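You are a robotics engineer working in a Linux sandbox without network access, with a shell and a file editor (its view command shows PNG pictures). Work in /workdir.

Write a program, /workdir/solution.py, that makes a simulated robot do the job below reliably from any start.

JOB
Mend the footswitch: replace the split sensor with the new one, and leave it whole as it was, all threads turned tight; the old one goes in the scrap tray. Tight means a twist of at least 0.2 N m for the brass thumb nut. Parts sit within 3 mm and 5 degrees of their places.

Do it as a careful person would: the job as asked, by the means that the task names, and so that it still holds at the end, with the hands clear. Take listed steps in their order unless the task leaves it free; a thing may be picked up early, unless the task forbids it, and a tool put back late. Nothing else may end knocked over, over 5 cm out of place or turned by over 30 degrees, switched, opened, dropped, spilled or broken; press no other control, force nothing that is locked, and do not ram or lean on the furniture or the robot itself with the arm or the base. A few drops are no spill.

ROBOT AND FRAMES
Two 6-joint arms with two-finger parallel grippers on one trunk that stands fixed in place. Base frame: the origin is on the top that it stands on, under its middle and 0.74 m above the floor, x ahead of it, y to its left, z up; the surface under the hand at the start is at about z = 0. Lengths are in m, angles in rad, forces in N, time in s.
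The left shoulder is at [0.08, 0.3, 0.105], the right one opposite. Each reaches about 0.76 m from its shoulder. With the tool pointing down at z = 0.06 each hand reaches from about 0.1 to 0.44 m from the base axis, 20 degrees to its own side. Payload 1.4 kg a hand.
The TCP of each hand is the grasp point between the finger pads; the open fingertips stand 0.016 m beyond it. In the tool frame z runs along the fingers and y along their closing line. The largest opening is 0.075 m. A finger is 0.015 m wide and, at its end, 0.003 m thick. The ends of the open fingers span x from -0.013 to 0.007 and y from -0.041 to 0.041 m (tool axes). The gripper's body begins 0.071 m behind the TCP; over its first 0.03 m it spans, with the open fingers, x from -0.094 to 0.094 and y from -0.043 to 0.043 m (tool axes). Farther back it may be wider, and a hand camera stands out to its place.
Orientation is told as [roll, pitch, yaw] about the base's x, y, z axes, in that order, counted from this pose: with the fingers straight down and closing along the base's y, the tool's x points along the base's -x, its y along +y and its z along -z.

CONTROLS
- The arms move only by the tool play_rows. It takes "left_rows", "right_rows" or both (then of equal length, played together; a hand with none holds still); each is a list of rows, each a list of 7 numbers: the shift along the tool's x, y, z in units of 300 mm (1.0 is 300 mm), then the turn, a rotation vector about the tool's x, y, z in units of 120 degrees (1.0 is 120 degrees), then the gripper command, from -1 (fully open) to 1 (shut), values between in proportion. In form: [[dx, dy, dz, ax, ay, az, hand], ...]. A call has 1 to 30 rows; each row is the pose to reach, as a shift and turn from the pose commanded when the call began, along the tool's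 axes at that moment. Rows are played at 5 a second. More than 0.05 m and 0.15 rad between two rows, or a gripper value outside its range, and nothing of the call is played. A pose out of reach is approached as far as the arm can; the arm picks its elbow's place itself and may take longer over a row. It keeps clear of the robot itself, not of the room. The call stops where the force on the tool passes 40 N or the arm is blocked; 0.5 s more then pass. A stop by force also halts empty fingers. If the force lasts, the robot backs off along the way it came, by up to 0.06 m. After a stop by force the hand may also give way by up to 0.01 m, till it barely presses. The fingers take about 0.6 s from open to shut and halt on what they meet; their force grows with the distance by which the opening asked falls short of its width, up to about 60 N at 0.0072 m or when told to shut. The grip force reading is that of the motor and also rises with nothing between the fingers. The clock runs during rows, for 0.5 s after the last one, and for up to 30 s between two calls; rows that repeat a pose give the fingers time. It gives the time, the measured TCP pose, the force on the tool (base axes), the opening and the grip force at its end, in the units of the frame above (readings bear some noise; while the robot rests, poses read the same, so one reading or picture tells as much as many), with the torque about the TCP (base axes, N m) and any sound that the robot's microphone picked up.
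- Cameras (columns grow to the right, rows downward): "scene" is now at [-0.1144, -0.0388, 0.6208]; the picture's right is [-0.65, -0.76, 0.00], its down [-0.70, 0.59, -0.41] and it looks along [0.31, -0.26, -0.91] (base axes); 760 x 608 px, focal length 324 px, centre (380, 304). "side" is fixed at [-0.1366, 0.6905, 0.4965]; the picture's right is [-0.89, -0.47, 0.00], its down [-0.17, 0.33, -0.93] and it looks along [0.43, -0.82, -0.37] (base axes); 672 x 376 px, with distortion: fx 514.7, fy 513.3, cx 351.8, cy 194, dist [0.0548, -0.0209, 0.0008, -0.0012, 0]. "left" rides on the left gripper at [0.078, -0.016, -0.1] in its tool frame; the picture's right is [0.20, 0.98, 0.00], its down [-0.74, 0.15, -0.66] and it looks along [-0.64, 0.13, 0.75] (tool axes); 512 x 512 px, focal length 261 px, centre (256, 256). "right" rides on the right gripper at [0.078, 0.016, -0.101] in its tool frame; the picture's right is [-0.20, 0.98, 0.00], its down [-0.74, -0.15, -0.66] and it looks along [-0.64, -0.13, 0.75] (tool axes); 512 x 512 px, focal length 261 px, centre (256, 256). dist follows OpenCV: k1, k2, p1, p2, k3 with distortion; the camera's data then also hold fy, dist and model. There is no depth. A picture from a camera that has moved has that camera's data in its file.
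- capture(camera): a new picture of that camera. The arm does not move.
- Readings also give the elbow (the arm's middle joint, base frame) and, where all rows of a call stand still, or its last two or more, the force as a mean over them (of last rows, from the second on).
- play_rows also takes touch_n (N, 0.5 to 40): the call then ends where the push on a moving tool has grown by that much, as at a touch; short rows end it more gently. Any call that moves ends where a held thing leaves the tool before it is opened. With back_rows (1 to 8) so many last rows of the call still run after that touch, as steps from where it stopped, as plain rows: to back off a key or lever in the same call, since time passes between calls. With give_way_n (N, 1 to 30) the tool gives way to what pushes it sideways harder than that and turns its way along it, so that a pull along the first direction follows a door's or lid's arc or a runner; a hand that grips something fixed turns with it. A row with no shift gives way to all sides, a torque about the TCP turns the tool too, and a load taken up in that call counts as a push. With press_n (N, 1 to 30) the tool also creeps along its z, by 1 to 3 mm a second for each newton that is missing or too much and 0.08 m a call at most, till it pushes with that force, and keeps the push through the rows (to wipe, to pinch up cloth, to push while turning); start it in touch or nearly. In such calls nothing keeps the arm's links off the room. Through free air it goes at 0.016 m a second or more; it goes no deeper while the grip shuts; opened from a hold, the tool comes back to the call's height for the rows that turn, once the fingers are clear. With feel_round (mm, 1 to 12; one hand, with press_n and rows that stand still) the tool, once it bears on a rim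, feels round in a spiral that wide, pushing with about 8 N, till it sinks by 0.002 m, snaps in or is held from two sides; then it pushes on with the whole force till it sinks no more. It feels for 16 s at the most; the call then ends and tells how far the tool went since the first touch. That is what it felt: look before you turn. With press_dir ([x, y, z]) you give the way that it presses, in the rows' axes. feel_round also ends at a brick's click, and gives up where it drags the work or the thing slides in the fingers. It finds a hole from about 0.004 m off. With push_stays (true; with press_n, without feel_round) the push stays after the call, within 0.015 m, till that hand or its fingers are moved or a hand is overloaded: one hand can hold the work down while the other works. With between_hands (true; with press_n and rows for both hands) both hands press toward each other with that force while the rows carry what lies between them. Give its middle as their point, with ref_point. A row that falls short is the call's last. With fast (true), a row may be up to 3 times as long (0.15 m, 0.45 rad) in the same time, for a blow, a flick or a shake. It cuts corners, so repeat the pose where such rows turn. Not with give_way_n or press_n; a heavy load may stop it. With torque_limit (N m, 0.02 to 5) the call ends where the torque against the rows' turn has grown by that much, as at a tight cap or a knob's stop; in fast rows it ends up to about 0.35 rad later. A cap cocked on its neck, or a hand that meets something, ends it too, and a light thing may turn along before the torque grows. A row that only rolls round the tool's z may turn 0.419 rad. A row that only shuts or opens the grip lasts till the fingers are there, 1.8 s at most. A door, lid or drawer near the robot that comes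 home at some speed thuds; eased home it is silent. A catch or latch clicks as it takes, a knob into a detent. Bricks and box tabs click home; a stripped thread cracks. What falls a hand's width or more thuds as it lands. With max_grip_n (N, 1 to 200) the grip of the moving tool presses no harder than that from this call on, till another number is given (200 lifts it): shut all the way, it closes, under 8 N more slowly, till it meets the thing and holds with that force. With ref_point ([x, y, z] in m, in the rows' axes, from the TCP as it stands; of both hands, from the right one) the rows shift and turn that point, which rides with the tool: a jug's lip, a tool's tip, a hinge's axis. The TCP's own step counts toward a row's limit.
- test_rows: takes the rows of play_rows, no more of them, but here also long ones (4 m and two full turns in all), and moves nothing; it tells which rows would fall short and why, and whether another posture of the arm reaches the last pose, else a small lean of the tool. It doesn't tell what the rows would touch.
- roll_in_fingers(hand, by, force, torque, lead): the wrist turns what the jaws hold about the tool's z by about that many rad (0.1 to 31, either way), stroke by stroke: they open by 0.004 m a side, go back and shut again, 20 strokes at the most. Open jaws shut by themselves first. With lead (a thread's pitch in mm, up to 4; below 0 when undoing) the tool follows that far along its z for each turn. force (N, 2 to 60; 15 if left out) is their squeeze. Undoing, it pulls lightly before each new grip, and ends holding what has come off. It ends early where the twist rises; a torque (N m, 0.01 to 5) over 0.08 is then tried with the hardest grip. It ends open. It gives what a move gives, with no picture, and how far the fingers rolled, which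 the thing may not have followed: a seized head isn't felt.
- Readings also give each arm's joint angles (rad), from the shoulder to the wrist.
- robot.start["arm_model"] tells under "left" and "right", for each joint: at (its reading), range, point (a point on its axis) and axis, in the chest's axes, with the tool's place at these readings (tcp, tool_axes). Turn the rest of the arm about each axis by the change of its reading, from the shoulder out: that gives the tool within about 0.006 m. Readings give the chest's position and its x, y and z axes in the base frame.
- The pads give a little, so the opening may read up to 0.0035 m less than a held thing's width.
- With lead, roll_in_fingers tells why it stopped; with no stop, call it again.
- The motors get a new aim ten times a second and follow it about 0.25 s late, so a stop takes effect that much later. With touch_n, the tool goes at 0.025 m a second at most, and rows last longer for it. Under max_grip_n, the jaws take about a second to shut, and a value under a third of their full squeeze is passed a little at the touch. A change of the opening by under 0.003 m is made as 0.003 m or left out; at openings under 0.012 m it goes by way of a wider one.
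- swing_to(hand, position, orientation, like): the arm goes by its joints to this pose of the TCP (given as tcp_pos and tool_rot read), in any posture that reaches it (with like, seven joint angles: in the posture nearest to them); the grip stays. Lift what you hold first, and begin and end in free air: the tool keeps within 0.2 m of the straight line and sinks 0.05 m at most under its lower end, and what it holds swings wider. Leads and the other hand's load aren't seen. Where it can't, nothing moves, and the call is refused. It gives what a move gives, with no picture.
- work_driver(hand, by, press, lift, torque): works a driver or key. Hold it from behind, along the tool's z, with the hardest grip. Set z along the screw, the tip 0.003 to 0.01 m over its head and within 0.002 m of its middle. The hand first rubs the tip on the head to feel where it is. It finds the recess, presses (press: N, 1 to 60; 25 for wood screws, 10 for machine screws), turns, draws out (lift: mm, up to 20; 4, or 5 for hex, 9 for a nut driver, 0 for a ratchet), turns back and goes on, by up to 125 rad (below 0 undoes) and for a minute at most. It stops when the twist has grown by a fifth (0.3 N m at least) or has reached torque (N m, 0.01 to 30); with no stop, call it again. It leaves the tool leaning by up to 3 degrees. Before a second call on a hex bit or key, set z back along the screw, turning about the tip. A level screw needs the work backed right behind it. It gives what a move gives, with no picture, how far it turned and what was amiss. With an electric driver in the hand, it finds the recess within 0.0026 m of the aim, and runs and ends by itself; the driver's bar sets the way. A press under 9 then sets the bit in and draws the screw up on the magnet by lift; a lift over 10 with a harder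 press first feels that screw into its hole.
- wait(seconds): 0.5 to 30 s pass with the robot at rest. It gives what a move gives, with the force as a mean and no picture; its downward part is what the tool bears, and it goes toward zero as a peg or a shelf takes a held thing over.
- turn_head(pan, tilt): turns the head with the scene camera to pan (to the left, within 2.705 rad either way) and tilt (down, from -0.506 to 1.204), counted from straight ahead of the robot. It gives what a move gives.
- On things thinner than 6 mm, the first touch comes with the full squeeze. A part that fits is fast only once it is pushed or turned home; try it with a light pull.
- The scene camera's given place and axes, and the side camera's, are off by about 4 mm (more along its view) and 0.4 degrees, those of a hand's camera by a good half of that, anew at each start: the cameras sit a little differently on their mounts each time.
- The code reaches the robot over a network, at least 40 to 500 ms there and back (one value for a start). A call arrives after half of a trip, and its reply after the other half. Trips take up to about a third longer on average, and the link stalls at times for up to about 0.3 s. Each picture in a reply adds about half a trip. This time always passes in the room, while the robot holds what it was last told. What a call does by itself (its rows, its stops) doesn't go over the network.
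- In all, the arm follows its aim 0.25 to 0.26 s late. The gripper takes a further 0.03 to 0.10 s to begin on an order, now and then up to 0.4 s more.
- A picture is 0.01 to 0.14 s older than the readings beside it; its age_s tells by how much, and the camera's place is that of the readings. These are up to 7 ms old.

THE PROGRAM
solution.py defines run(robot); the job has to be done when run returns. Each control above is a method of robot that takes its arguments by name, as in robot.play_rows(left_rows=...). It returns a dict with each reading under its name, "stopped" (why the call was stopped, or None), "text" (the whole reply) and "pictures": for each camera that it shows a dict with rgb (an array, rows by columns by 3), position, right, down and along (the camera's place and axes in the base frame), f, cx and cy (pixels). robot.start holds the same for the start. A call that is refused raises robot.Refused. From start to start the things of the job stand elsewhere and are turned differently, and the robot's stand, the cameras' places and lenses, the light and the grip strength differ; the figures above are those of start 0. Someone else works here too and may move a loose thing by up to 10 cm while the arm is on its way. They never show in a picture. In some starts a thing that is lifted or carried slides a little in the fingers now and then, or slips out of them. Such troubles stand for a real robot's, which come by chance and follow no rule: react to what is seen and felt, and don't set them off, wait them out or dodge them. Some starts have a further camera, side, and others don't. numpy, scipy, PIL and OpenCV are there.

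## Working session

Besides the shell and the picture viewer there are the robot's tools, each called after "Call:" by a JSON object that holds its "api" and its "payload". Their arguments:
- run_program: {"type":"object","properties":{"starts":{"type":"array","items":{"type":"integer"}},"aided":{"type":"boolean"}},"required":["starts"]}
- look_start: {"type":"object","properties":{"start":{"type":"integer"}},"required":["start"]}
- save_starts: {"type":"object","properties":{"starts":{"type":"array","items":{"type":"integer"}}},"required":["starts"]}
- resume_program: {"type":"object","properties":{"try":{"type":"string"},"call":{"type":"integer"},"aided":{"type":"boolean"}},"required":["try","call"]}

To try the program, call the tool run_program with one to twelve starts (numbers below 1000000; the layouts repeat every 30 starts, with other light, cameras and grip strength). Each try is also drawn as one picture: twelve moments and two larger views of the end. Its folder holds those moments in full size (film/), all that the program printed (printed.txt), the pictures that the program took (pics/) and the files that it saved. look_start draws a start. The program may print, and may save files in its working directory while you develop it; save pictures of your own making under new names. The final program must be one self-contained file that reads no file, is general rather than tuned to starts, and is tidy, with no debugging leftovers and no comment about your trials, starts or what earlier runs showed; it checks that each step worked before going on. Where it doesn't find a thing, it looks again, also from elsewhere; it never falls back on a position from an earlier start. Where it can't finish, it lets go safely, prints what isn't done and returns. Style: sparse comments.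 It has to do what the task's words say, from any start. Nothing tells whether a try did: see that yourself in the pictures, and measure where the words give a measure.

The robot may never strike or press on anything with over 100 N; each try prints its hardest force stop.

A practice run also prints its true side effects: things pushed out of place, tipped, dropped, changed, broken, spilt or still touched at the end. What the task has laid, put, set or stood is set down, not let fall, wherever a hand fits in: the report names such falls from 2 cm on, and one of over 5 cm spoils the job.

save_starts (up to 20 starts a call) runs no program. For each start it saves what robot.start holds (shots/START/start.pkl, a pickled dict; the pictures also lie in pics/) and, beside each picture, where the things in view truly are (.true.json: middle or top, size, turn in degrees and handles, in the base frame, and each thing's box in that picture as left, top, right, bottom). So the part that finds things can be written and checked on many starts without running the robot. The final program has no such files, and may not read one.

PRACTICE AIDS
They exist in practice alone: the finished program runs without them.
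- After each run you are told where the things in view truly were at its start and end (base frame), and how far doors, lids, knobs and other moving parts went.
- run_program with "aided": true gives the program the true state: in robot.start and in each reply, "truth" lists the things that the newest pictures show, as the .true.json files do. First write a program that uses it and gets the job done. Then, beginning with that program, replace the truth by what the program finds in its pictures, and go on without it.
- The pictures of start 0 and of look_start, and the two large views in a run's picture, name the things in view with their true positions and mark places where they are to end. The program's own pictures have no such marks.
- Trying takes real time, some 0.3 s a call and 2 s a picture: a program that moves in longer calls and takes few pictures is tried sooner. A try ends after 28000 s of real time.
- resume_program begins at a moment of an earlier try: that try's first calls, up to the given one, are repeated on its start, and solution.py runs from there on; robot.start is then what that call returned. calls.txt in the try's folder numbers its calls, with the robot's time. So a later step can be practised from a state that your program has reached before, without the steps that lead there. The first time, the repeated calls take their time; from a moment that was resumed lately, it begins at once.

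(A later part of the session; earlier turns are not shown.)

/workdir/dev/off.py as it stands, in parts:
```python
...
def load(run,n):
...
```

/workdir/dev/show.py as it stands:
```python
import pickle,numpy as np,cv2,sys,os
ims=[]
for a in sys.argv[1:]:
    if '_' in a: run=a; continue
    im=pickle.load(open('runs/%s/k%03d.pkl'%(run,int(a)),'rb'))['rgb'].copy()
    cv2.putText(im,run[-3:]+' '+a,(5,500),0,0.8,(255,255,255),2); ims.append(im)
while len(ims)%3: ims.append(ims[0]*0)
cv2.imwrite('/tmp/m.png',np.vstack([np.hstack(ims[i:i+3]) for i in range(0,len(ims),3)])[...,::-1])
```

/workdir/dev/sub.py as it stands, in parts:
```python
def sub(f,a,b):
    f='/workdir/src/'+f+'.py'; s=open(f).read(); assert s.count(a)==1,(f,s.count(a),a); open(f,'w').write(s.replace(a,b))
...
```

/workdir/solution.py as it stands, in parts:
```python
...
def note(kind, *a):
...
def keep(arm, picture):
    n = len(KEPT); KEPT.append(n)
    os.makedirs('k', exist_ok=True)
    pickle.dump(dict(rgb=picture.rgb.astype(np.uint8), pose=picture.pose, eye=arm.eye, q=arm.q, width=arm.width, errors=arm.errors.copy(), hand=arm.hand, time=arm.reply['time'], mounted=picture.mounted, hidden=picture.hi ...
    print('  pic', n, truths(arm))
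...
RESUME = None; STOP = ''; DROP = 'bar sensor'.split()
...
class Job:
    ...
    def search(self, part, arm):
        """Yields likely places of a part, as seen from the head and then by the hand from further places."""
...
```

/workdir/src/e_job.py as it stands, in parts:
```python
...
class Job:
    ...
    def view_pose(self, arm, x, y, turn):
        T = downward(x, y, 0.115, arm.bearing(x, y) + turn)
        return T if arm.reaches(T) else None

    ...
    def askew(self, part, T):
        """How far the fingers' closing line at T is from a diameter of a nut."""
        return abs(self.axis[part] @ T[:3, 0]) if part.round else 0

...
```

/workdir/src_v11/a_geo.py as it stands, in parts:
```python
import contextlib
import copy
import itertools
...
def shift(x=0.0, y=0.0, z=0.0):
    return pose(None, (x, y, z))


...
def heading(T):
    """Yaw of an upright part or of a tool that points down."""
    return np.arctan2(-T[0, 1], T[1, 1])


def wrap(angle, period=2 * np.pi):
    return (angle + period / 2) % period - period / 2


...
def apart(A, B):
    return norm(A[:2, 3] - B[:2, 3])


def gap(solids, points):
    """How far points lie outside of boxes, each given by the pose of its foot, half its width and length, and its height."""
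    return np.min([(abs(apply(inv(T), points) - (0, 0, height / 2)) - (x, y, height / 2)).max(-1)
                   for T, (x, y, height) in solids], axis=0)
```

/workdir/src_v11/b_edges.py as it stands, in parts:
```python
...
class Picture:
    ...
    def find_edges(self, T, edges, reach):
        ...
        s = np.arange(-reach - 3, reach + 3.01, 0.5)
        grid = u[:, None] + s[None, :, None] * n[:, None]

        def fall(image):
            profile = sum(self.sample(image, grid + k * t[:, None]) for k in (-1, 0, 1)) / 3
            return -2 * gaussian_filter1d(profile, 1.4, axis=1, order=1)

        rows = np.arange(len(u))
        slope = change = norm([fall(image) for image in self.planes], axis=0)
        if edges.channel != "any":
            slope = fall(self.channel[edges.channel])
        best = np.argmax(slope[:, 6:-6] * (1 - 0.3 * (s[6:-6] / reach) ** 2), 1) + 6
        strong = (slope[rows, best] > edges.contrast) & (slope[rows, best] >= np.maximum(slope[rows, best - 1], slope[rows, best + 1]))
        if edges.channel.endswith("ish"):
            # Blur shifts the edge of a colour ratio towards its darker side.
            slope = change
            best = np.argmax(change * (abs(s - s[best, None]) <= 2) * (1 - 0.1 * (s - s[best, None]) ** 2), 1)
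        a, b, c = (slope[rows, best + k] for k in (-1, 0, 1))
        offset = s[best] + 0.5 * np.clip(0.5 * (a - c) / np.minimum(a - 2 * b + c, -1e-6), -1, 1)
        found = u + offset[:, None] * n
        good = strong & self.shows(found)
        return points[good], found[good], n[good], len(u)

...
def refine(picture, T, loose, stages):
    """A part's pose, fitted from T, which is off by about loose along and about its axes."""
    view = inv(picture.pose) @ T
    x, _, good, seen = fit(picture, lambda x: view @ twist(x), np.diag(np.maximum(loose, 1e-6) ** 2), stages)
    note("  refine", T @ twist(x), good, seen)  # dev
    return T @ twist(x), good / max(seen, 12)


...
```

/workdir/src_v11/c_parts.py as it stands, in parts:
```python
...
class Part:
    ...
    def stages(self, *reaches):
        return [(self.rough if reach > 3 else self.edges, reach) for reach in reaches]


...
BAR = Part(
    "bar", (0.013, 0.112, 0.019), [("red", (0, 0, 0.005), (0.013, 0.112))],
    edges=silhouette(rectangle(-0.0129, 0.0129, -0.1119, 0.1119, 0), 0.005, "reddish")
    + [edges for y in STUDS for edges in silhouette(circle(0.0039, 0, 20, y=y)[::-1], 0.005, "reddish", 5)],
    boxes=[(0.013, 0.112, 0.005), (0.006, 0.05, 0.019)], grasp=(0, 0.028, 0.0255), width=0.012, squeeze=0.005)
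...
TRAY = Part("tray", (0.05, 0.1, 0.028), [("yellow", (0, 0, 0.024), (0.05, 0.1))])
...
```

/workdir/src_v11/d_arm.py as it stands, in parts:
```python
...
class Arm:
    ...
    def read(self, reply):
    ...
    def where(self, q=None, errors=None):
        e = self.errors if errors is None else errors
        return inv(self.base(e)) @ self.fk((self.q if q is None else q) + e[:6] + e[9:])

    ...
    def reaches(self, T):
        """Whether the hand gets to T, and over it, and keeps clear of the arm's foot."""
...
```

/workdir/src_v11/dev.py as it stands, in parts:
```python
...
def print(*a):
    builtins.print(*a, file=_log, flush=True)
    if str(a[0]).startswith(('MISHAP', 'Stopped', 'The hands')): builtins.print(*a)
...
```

```bash
cd /workdir && grep -n -B1 "spot new sensor" runs/041_start113/log.txt | grep pic | head; grep -n "pic" runs/041_start113/log.txt | grep -n " sensor \[" | head -5; python3 - <<'E'
import json,glob
ys={}
for f in glob.glob('/workdir/shots/*/pics/*scene*.true.json')+glob.glob('/workdir/shots/*/*scene*.true.json'):
    d=json.load(open(f)); s=int(f.split('/')[3])
    L=d if isinstance(d,list) else d.get('things',d)
    for t in L:
        if isinstance(t,dict) and t.get('name')=='sensor': ys[s%30]=t.get('yaw'); last=t
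print(sorted(ys.items())); print(last)
E
```

```text
871-  pic 59 
882-  pic 60 
892-  pic 61 
935-  pic 65 
945-  pic 66 
991-  pic 73 
61:838:  pic 56 split sensor [0.205, 0.059, 0.052] yaw -90.0 tilt 0 z [0.043, 0.06]
62:848:  pic 57 split sensor [0.216, -0.224, 0.055] yaw -78.0 tilt 1 z [0.046, 0.064]
68:912:  pic 63 sensor [0.202, 0.352, 0.055] yaw 17.0 tilt 0 z [0.047, 0.063]
69:921:  pic 64 sensor [0.291, 0.318, 0.057] yaw 90.0 tilt 1 z [0.047, 0.066]
73:962:  pic 68 sensor [0.29, 0.318, 0.055] yaw 90.0 tilt 0 z [0.047, 0.063]
[(0, 166.0), (1, 161.0), (2, -120.0), (3, 50.0), (4, 34.0), (5, -18.0), (6, -52.0), (7, 159.0), (8, 1.0), (9, -94.0), (10, -33.0), (11, 4.0), (12, -61.0), (13, 92.0), (14, -97.0), (15, -108.0), (16, 62.0), (17, -103.0), (18, 37.0), (19, -33.0), (20, 159.0), (21, -95.0), (22, -100.0), (23, 16.0), (24, -29.0), (25, -87.0), (26, -167.0), (27, -157.0), (28, -35.0), (29, -118.0)]
{'name': 'sensor', 'centre': [0.271, 0.031, 0.008], 'size': [0.15, 0.02, 0.016], 'yaw': -35.0, 'tilt': 0, 'foot_top_z': [0.0, 0.016], 'box': [217, 286, 243, 362]}
```

```bash
cd /workdir && python3 dev/show.py 041_start113 60 61 65 66 73 74
```

```text
(no output)
```

View /tmp/m.png

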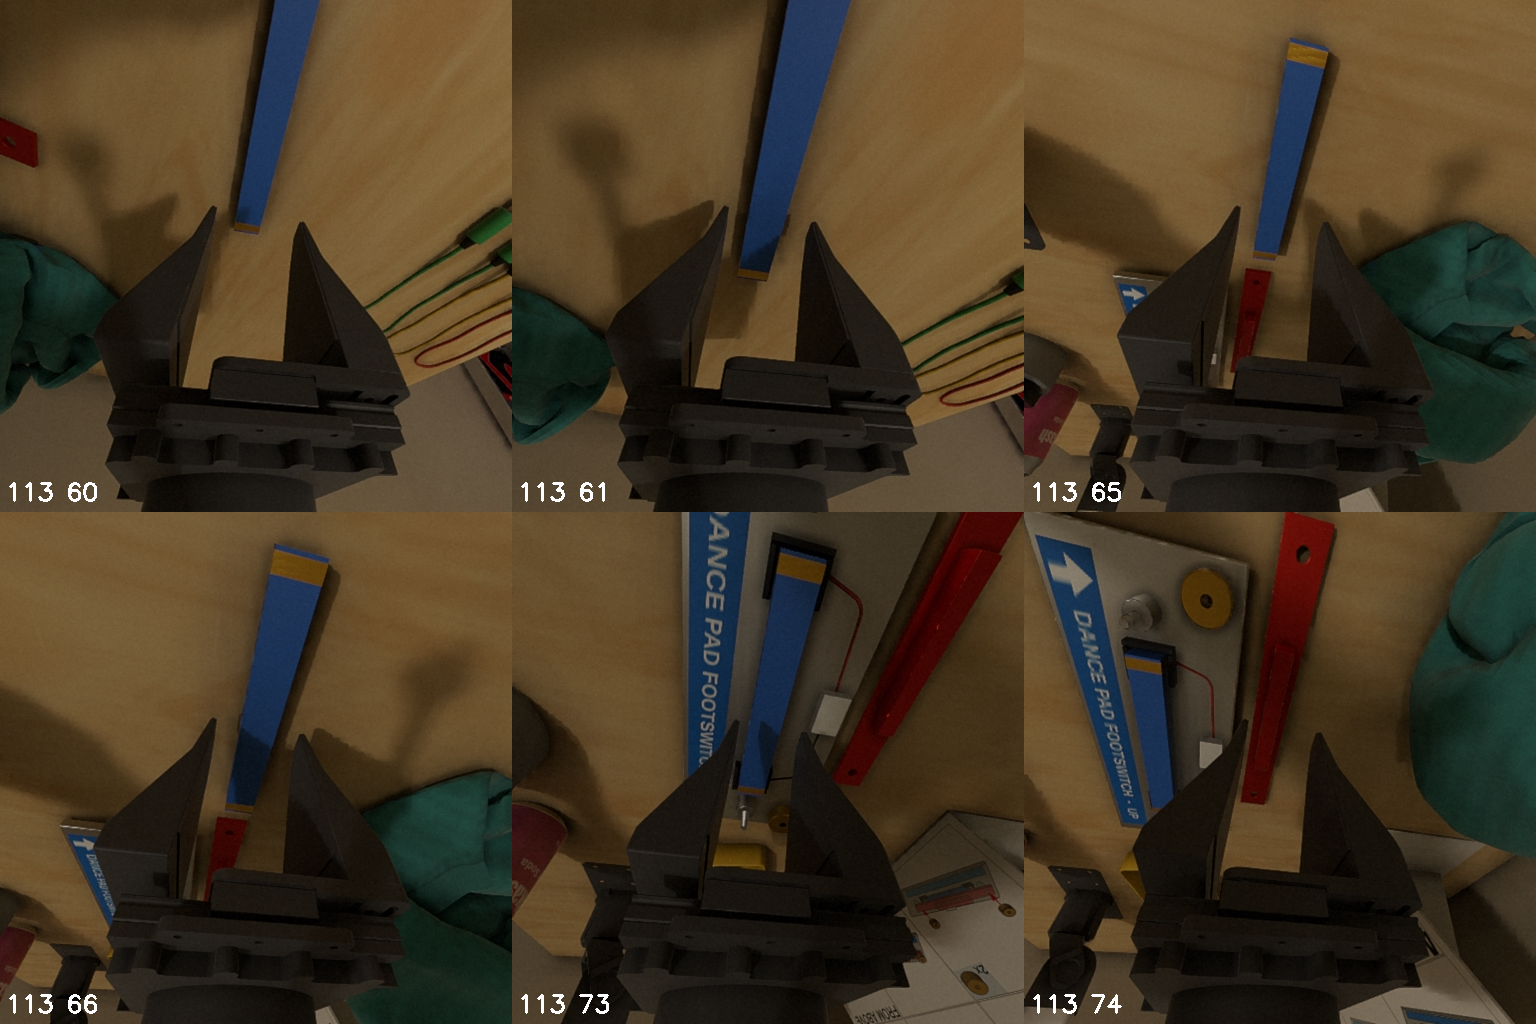

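```bash
cd /workdir && ls pics | head -30; ls start0/pics; python3 - <<'E'
from PIL import Image
a=Image.open('/workdir/start0/pics/000_scene.png'); b=Image.open('/workdir/start0/pics/000_right.png'); print(a.size,b.size)
m=Image.new('RGB',(a.width+b.width,a.height)); m.paste(a,(0,0)); m.paste(b,(a.width,0)); m.save('/tmp/m.png')
E
```

```text
a.png
b.png
m0.png
m1.png
m2.png
m3.png
m4.png
000_left.json
000_left.png
000_right.json
000_right.png
000_scene.json
000_scene.png
000_side.json
000_side.png
(760, 608) (512, 512)
```

View /tmp/m.png

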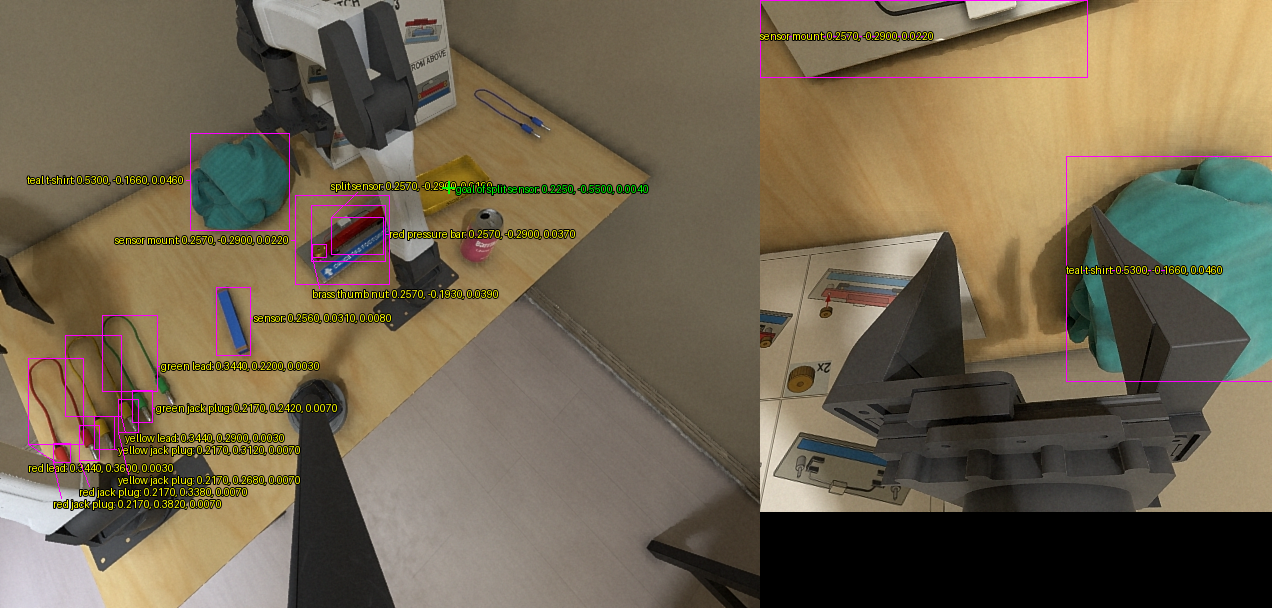

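```bash
cd /workdir && awk 'length>120 {print FILENAME": "FNR": "$0}' src/[a-e]_*.py
```

```text
src/a_geo.py: 95:     """How far points lie outside of boxes, each given by the pose of its foot, half its width and length, and its height."""
src/b_edges.py: 100:         strong = (slope[rows, best] > edges.contrast) & (slope[rows, best] >= np.maximum(slope[rows, best - 1], slope[rows, best + 1]))
src/c_parts.py: 72:         Edges([(0.009 * s, 0.0665 * s, 0.016), (-0.009 * s, 0.0665 * s, 0.016)], "blue", 6, step=0.001, closed=False, span=2))],
src/c_parts.py: 77:     edges=[Edges(rectangle(-0.01, 0.01, y - 0.0035, y + 0.0035, 0.016), "greenish", 3, step=0.001) for y in (0.07, -0.07)],
src/c_parts.py: 83: TRAY_WALLS = [wall for s in (1, -1) for wall in ((shift(0.05 * s), (0.001, 0.1, 0.028)), (shift(0, 0.1 * s), (0.05, 0.001, 0.028)))]
src/c_parts.py: 95: HAND = [(x, y * (0.06 if x < 0.015 else 0.04), -0.068) for x in np.linspace(-0.09, 0.094, 24) for y in np.linspace(-1, 1, 13)]
src/c_parts.py: 115:     bands = [[(x, end * y, 0.016) for y in np.arange(0.064, 0.078, 0.002) for end in (1, -1)] for x in (0.0055, -0.0055)]
src/d_arm.py: 111:         """Leads each joint by its friction in the way that it last has to go; with insist, by its lag if that is more."""
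src/d_arm.py: 269:             slid, better = refine(picture, tool @ self.held, (0.001, 0.003 if part.round else 0.005, 0.004, 0.04, 0.01, 0.01),
src/d_arm.py: 341:         return [(T, box) for part, T in places.items() if T is not None and part not in (but, TRAY) for box in part.boxes]
src/e_job.py: 168:         if part.round and gap([(self.at[BAR], BAR.boxes[0])], np.linspace(eye, eye + ray * eye[2] / -ray[2], 150)).min() < 0.002:
src/e_job.py: 233:                 view = self.view_pose(arm, np.clip(around[0, 3] + offset[0], -0.06, 0.04), around[1, 3] + offset[1], offset[2])
src/e_job.py: 296:             places += [shift(*xy) for xy in ((0.085, -0.1), (-0.09, -0.03), (-0.09, 0.15), (0.135, 0.1), (0.135, -0.04))]
src/e_job.py: 325:             if max(astray, apart(arm.where(), T @ hold)) > 0.02 or self.askew(part, T) > 0.3 or not arm.reaches(T @ hold):
src/e_job.py: 682:             if tray is not None and goal is not None and apart(T, goal) < 0.02 and abs(wrap(heading(T) - heading(goal))) < 0.25:
```

```bash
cd /workdir && python3 - <<'E'
exec(open('/workdir/dev/sub.py').read())
sub('a_geo','''"""How far points lie outside of boxes, each given by the pose of its foot, half its width and length, and its height."""''',
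 '''"""How far points lie outside of boxes: each is its foot's pose with half its width and length, and its height."""''')
sub('a_geo','import contextlib\n','''"""Mends the footswitch: nuts and bar off, split sensor into the tray, new sensor in, bar on, nuts tight.

The arms' readings are not exact, so every pose is kept in the frame of the footswitch's mount,
and each picture from a hand corrects that arm against the mount's edges.
"""
import contextlib
''')
sub('b_edges','''        strong = (slope[rows, best] > edges.contrast) & (slope[rows, best] >= np.maximum(slope[rows, best - 1], slope[rows, best + 1]))
''','''        a, b, c = (slope[rows, best + k] for k in (-1, 0, 1))
        strong = (b > edges.contrast) & (b >= np.maximum(a, c))
''')
sub('b_edges','''        a, b, c = (slope[rows, best + k] for k in (-1, 0, 1))
        offset =''','''            a, b, c = (slope[rows, best + k] for k in (-1, 0, 1))
        offset =''')
sub('b_edges','''            slope = change
            best = np.argmax(change * (abs(s - s[best, None]) <= 2) * (1 - 0.1 * (s - s[best, None]) ** 2), 1)
            a, b, c = (slope[rows, best + k] for k in (-1, 0, 1))
''','''            best = np.argmax(change * (abs(s - s[best, None]) <= 2) * (1 - 0.1 * (s - s[best, None]) ** 2), 1)
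            a, b, c = (change[rows, best + k] for k in (-1, 0, 1))
''')
sub('c_parts','''(-0.009 * s, 0.0665 * s, 0.016)], "blue", 6, step=0.001, closed=False, span=2))],''','''(-0.009 * s, 0.0665 * s, 0.016)], "blue", 6,
              step=0.001, closed=False, span=2))],''')
sub('c_parts','''"greenish", 3, step=0.001) for y in (0.07, -0.07)],''','''"greenish", 3, step=0.001)
           for y in (0.07, -0.07)],''')
sub('c_parts','''TRAY_WALLS = [wall for s in (1, -1) for wall in''','''TRAY_WALLS = [wall for s in (1, -1)
              for wall in''')
sub('c_parts','''0.04), -0.068) for x in''','''0.04), -0.068)
        for x in''')
sub('c_parts','''for end in (1, -1)] for x in (0.0055, -0.0055)]''','''for end in (1, -1)]
             for x in (0.0055, -0.0055)]''')
sub('d_arm','''"""Leads each joint by its friction in the way that it last has to go; with insist, by its lag if that is more."""''','''"""Leads each joint by its friction in the way that it has to go; with insist, by its lag if that is more."""''')
sub('d_arm','''            slid, better = refine(picture, tool @ self.held, (0.001, 0.003 if part.round else 0.005, 0.004, 0.04, 0.01, 0.01),
                                  part.stages(14, 9, 5, 3, 2, 2))
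''','''            loose = (0.001, 0.003 if part.round else 0.005, 0.004, 0.04, 0.01, 0.01)
            slid, better = refine(picture, tool @ self.held, loose, part.stages(14, 9, 5, 3, 2, 2))
''')
sub('d_arm','''not in (but, TRAY) for box in part.boxes]''','''not in (but, TRAY)
                for box in part.boxes]''')
sub('e_job','''        if part.round and gap([(self.at[BAR], BAR.boxes[0])], np.linspace(eye, eye + ray * eye[2] / -ray[2], 150)).min() < 0.002:
''','''        sight = np.linspace(eye, eye + ray * eye[2] / -ray[2], 150)
        if part.round and gap([(self.at[BAR], BAR.boxes[0])], sight).min() < 0.002:
''')
sub('e_job','''                view = self.view_pose(arm, np.clip(around[0, 3] + offset[0], -0.06, 0.04), around[1, 3] + offset[1], offset[2])
''','''                x, y = around[:2, 3] + offset[:2]
                view = self.view_pose(arm, np.clip(x, -0.06, 0.04), y, offset[2])
''')
sub('e_job','''            places += [shift(*xy) for xy in ((0.085, -0.1), (-0.09, -0.03), (-0.09, 0.15), (0.135, 0.1), (0.135, -0.04))]
''','''            places += [shift(0.085, -0.1), shift(-0.09, -0.03), shift(-0.09, 0.15), shift(0.135, 0.1), shift(0.135, -0.04)]
''')
sub('e_job','''            places += [shift(0.085, -0.1), shift(-0.09, -0.03), shift(-0.09, 0.15), shift(0.135, 0.1), shift(0.135, -0.04)]
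''','''            places += [shift(0.085, -0.1), shift(-0.09, -0.03), shift(-0.09, 0.15)]
            places += [shift(0.135, y) for y in (0.1, -0.04)]
''')
sub('e_job','''            if max(astray, apart(arm.where(), T @ hold)) > 0.02 or self.askew(part, T) > 0.3 or not arm.reaches(T @ hold):
''','''            off = max(astray, apart(arm.where(), T @ hold))
            if off > 0.02 or self.askew(part, T) > 0.3 or not arm.reaches(T @ hold):
''')
sub('e_job','''            if tray is not None and goal is not None and apart(T, goal) < 0.02 and abs(wrap(heading(T) - heading(goal))) < 0.25:
                return goal
''','''            if tray is not None and goal is not None:
                if apart(T, goal) < 0.02 and abs(wrap(heading(T) - heading(goal))) < 0.25:
                    return goal
''')
E
cat > final.sh <<'E'
#!/bin/bash
cd /workdir
cat src/a_geo.py src/b_edges.py src/c_parts.py src/d_arm.py src/e_job.py | grep -v '# dev$' | sed 's/job = None if RESUME else Job(robot)/job = Job(robot)/' > solution.py
python3 -m py_compile solution.py; grep -n "note(\|keep(\|RESUME\|dev\b" solution.py; wc -l solution.py; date
E
chmod +x final.sh; ./final.sh; awk 'length>120' solution.py | wc -l; python3 -m pyflakes solution.py 2>&1 | head; sed -n '/def find_edges/,/def matches/p' solution.py | tail -22; grep -n "^\s*#" solution.py
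```

```text
1609 solution.py
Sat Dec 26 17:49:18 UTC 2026
0
python3.13: No module named pyflakes

        def fall(image):
            profile = sum(self.sample(image, grid + k * t[:, None]) for k in (-1, 0, 1)) / 3
            return -2 * gaussian_filter1d(profile, 1.4, axis=1, order=1)

        rows = np.arange(len(u))
        slope = change = norm([fall(image) for image in self.planes], axis=0)
        if edges.channel != "any":
            slope = fall(self.channel[edges.channel])
        best = np.argmax(slope[:, 6:-6] * (1 - 0.3 * (s[6:-6] / reach) ** 2), 1) + 6
        a, b, c = (slope[rows, best + k] for k in (-1, 0, 1))
        strong = (b > edges.contrast) & (b >= np.maximum(a, c))
        if edges.channel.endswith("ish"):
            # Blur shifts the edge of a colour ratio towards its darker side.
            best = np.argmax(change * (abs(s - s[best, None]) <= 2) * (1 - 0.1 * (s - s[best, None]) ** 2), 1)
            a, b, c = (change[rows, best + k] for k in (-1, 0, 1))
        offset = s[best] + 0.5 * np.clip(0.5 * (a - c) / np.minimum(a - 2 * b + c, -1e-6), -1, 1)
        found = u + offset[:, None] * n
        good = strong & self.shows(found)
        return points[good], found[good], n[good], len(u)

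    def matches(self, T, edges):
31:# ---------------------------------------------------------------- poses
105:# ---------------------------------------------------------------- pictures
205:            # Blur shifts the edge of a colour ratio towards its darker side.
341:# ---------------------------------------------------------------- the parts, in their own frames
394:# A nut that lies on its head shows its domed underside.
427:# The mount's plate, junction box and studs.
430:# Farther out than the strip before the mount, other things may stand.
492:# ---------------------------------------------------------------- an arm with its camera
515:        # Unknowns: six joint offsets, the mount's x, y and yaw, and six joints' play at present.
811:        # Few edges tell the place along the mount, so the fit is begun from three.
855:# ---------------------------------------------------------------- the job
868:    # ------------------------------------------------------------ finding things
1103:    # ------------------------------------------------------------ taking and placing
1219:            # It may lie lower than it looks, or be the bar with its handle down.
1367:    # ------------------------------------------------------------ the nuts
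1499:    # ------------------------------------------------------------ the other parts
```

```bash
cd /workdir && python3 - <<'E'
import ast,re,collections
src=open('solution.py').read(); t=ast.parse(src)
names=collections.Counter(re.findall(r'[A-Za-z_]\w*',src))
defs=[n.name for n in ast.walk(t) if isinstance(n,(ast.FunctionDef,ast.ClassDef))]+[x.id for n in t.body if isinstance(n,ast.Assign) for tg in n.targets for x in ast.walk(tg) if isinstance(x,ast.Name)]
print('unused:',[d for d in defs if names[d]<2])
print([l for l in src.split('\n') if re.search(r'open\(|pickle|truth|print\(',l)])
E
tail -22 solution.py; cp solution.py final_v1.py
```

```text
unused: []
['        print("Stopped: %s. Not done: %s." % (why, "; ".join(step[0] for step in steps)))', '        print("The hands may not be clear: %s." % why)']


def run(robot):
    job = Job(robot)
    steps = [("find the footswitch", Job.survey),
             *[("take off the " + nut.name, Job.take_off, nut) for nut in NUTS],
             ("take off the bar", Job.set_aside, BAR),
             ("scrap the split sensor", Job.scrap),
             ("fit the new sensor", Job.fit_part, NEW, SEAT, CRADLE_TOP),
             ("put back the bar", Job.fit_part, BAR, BAR_REST, STUD_TOP),
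             *[("put back and tighten the " + nut.name, Job.put_on, nut) for nut in NUTS]]
    try:
        while steps:
            job.attempt(steps[0][1], job, *steps[0][2:])
            steps.pop(0)
    except Trouble as why:
        print("Stopped: %s. Not done: %s." % (why, "; ".join(step[0] for step in steps)))
    try:
        job.attempt(job.retire)
    except Trouble as why:
        job.release()
        print("The hands may not be clear: %s." % why)
```

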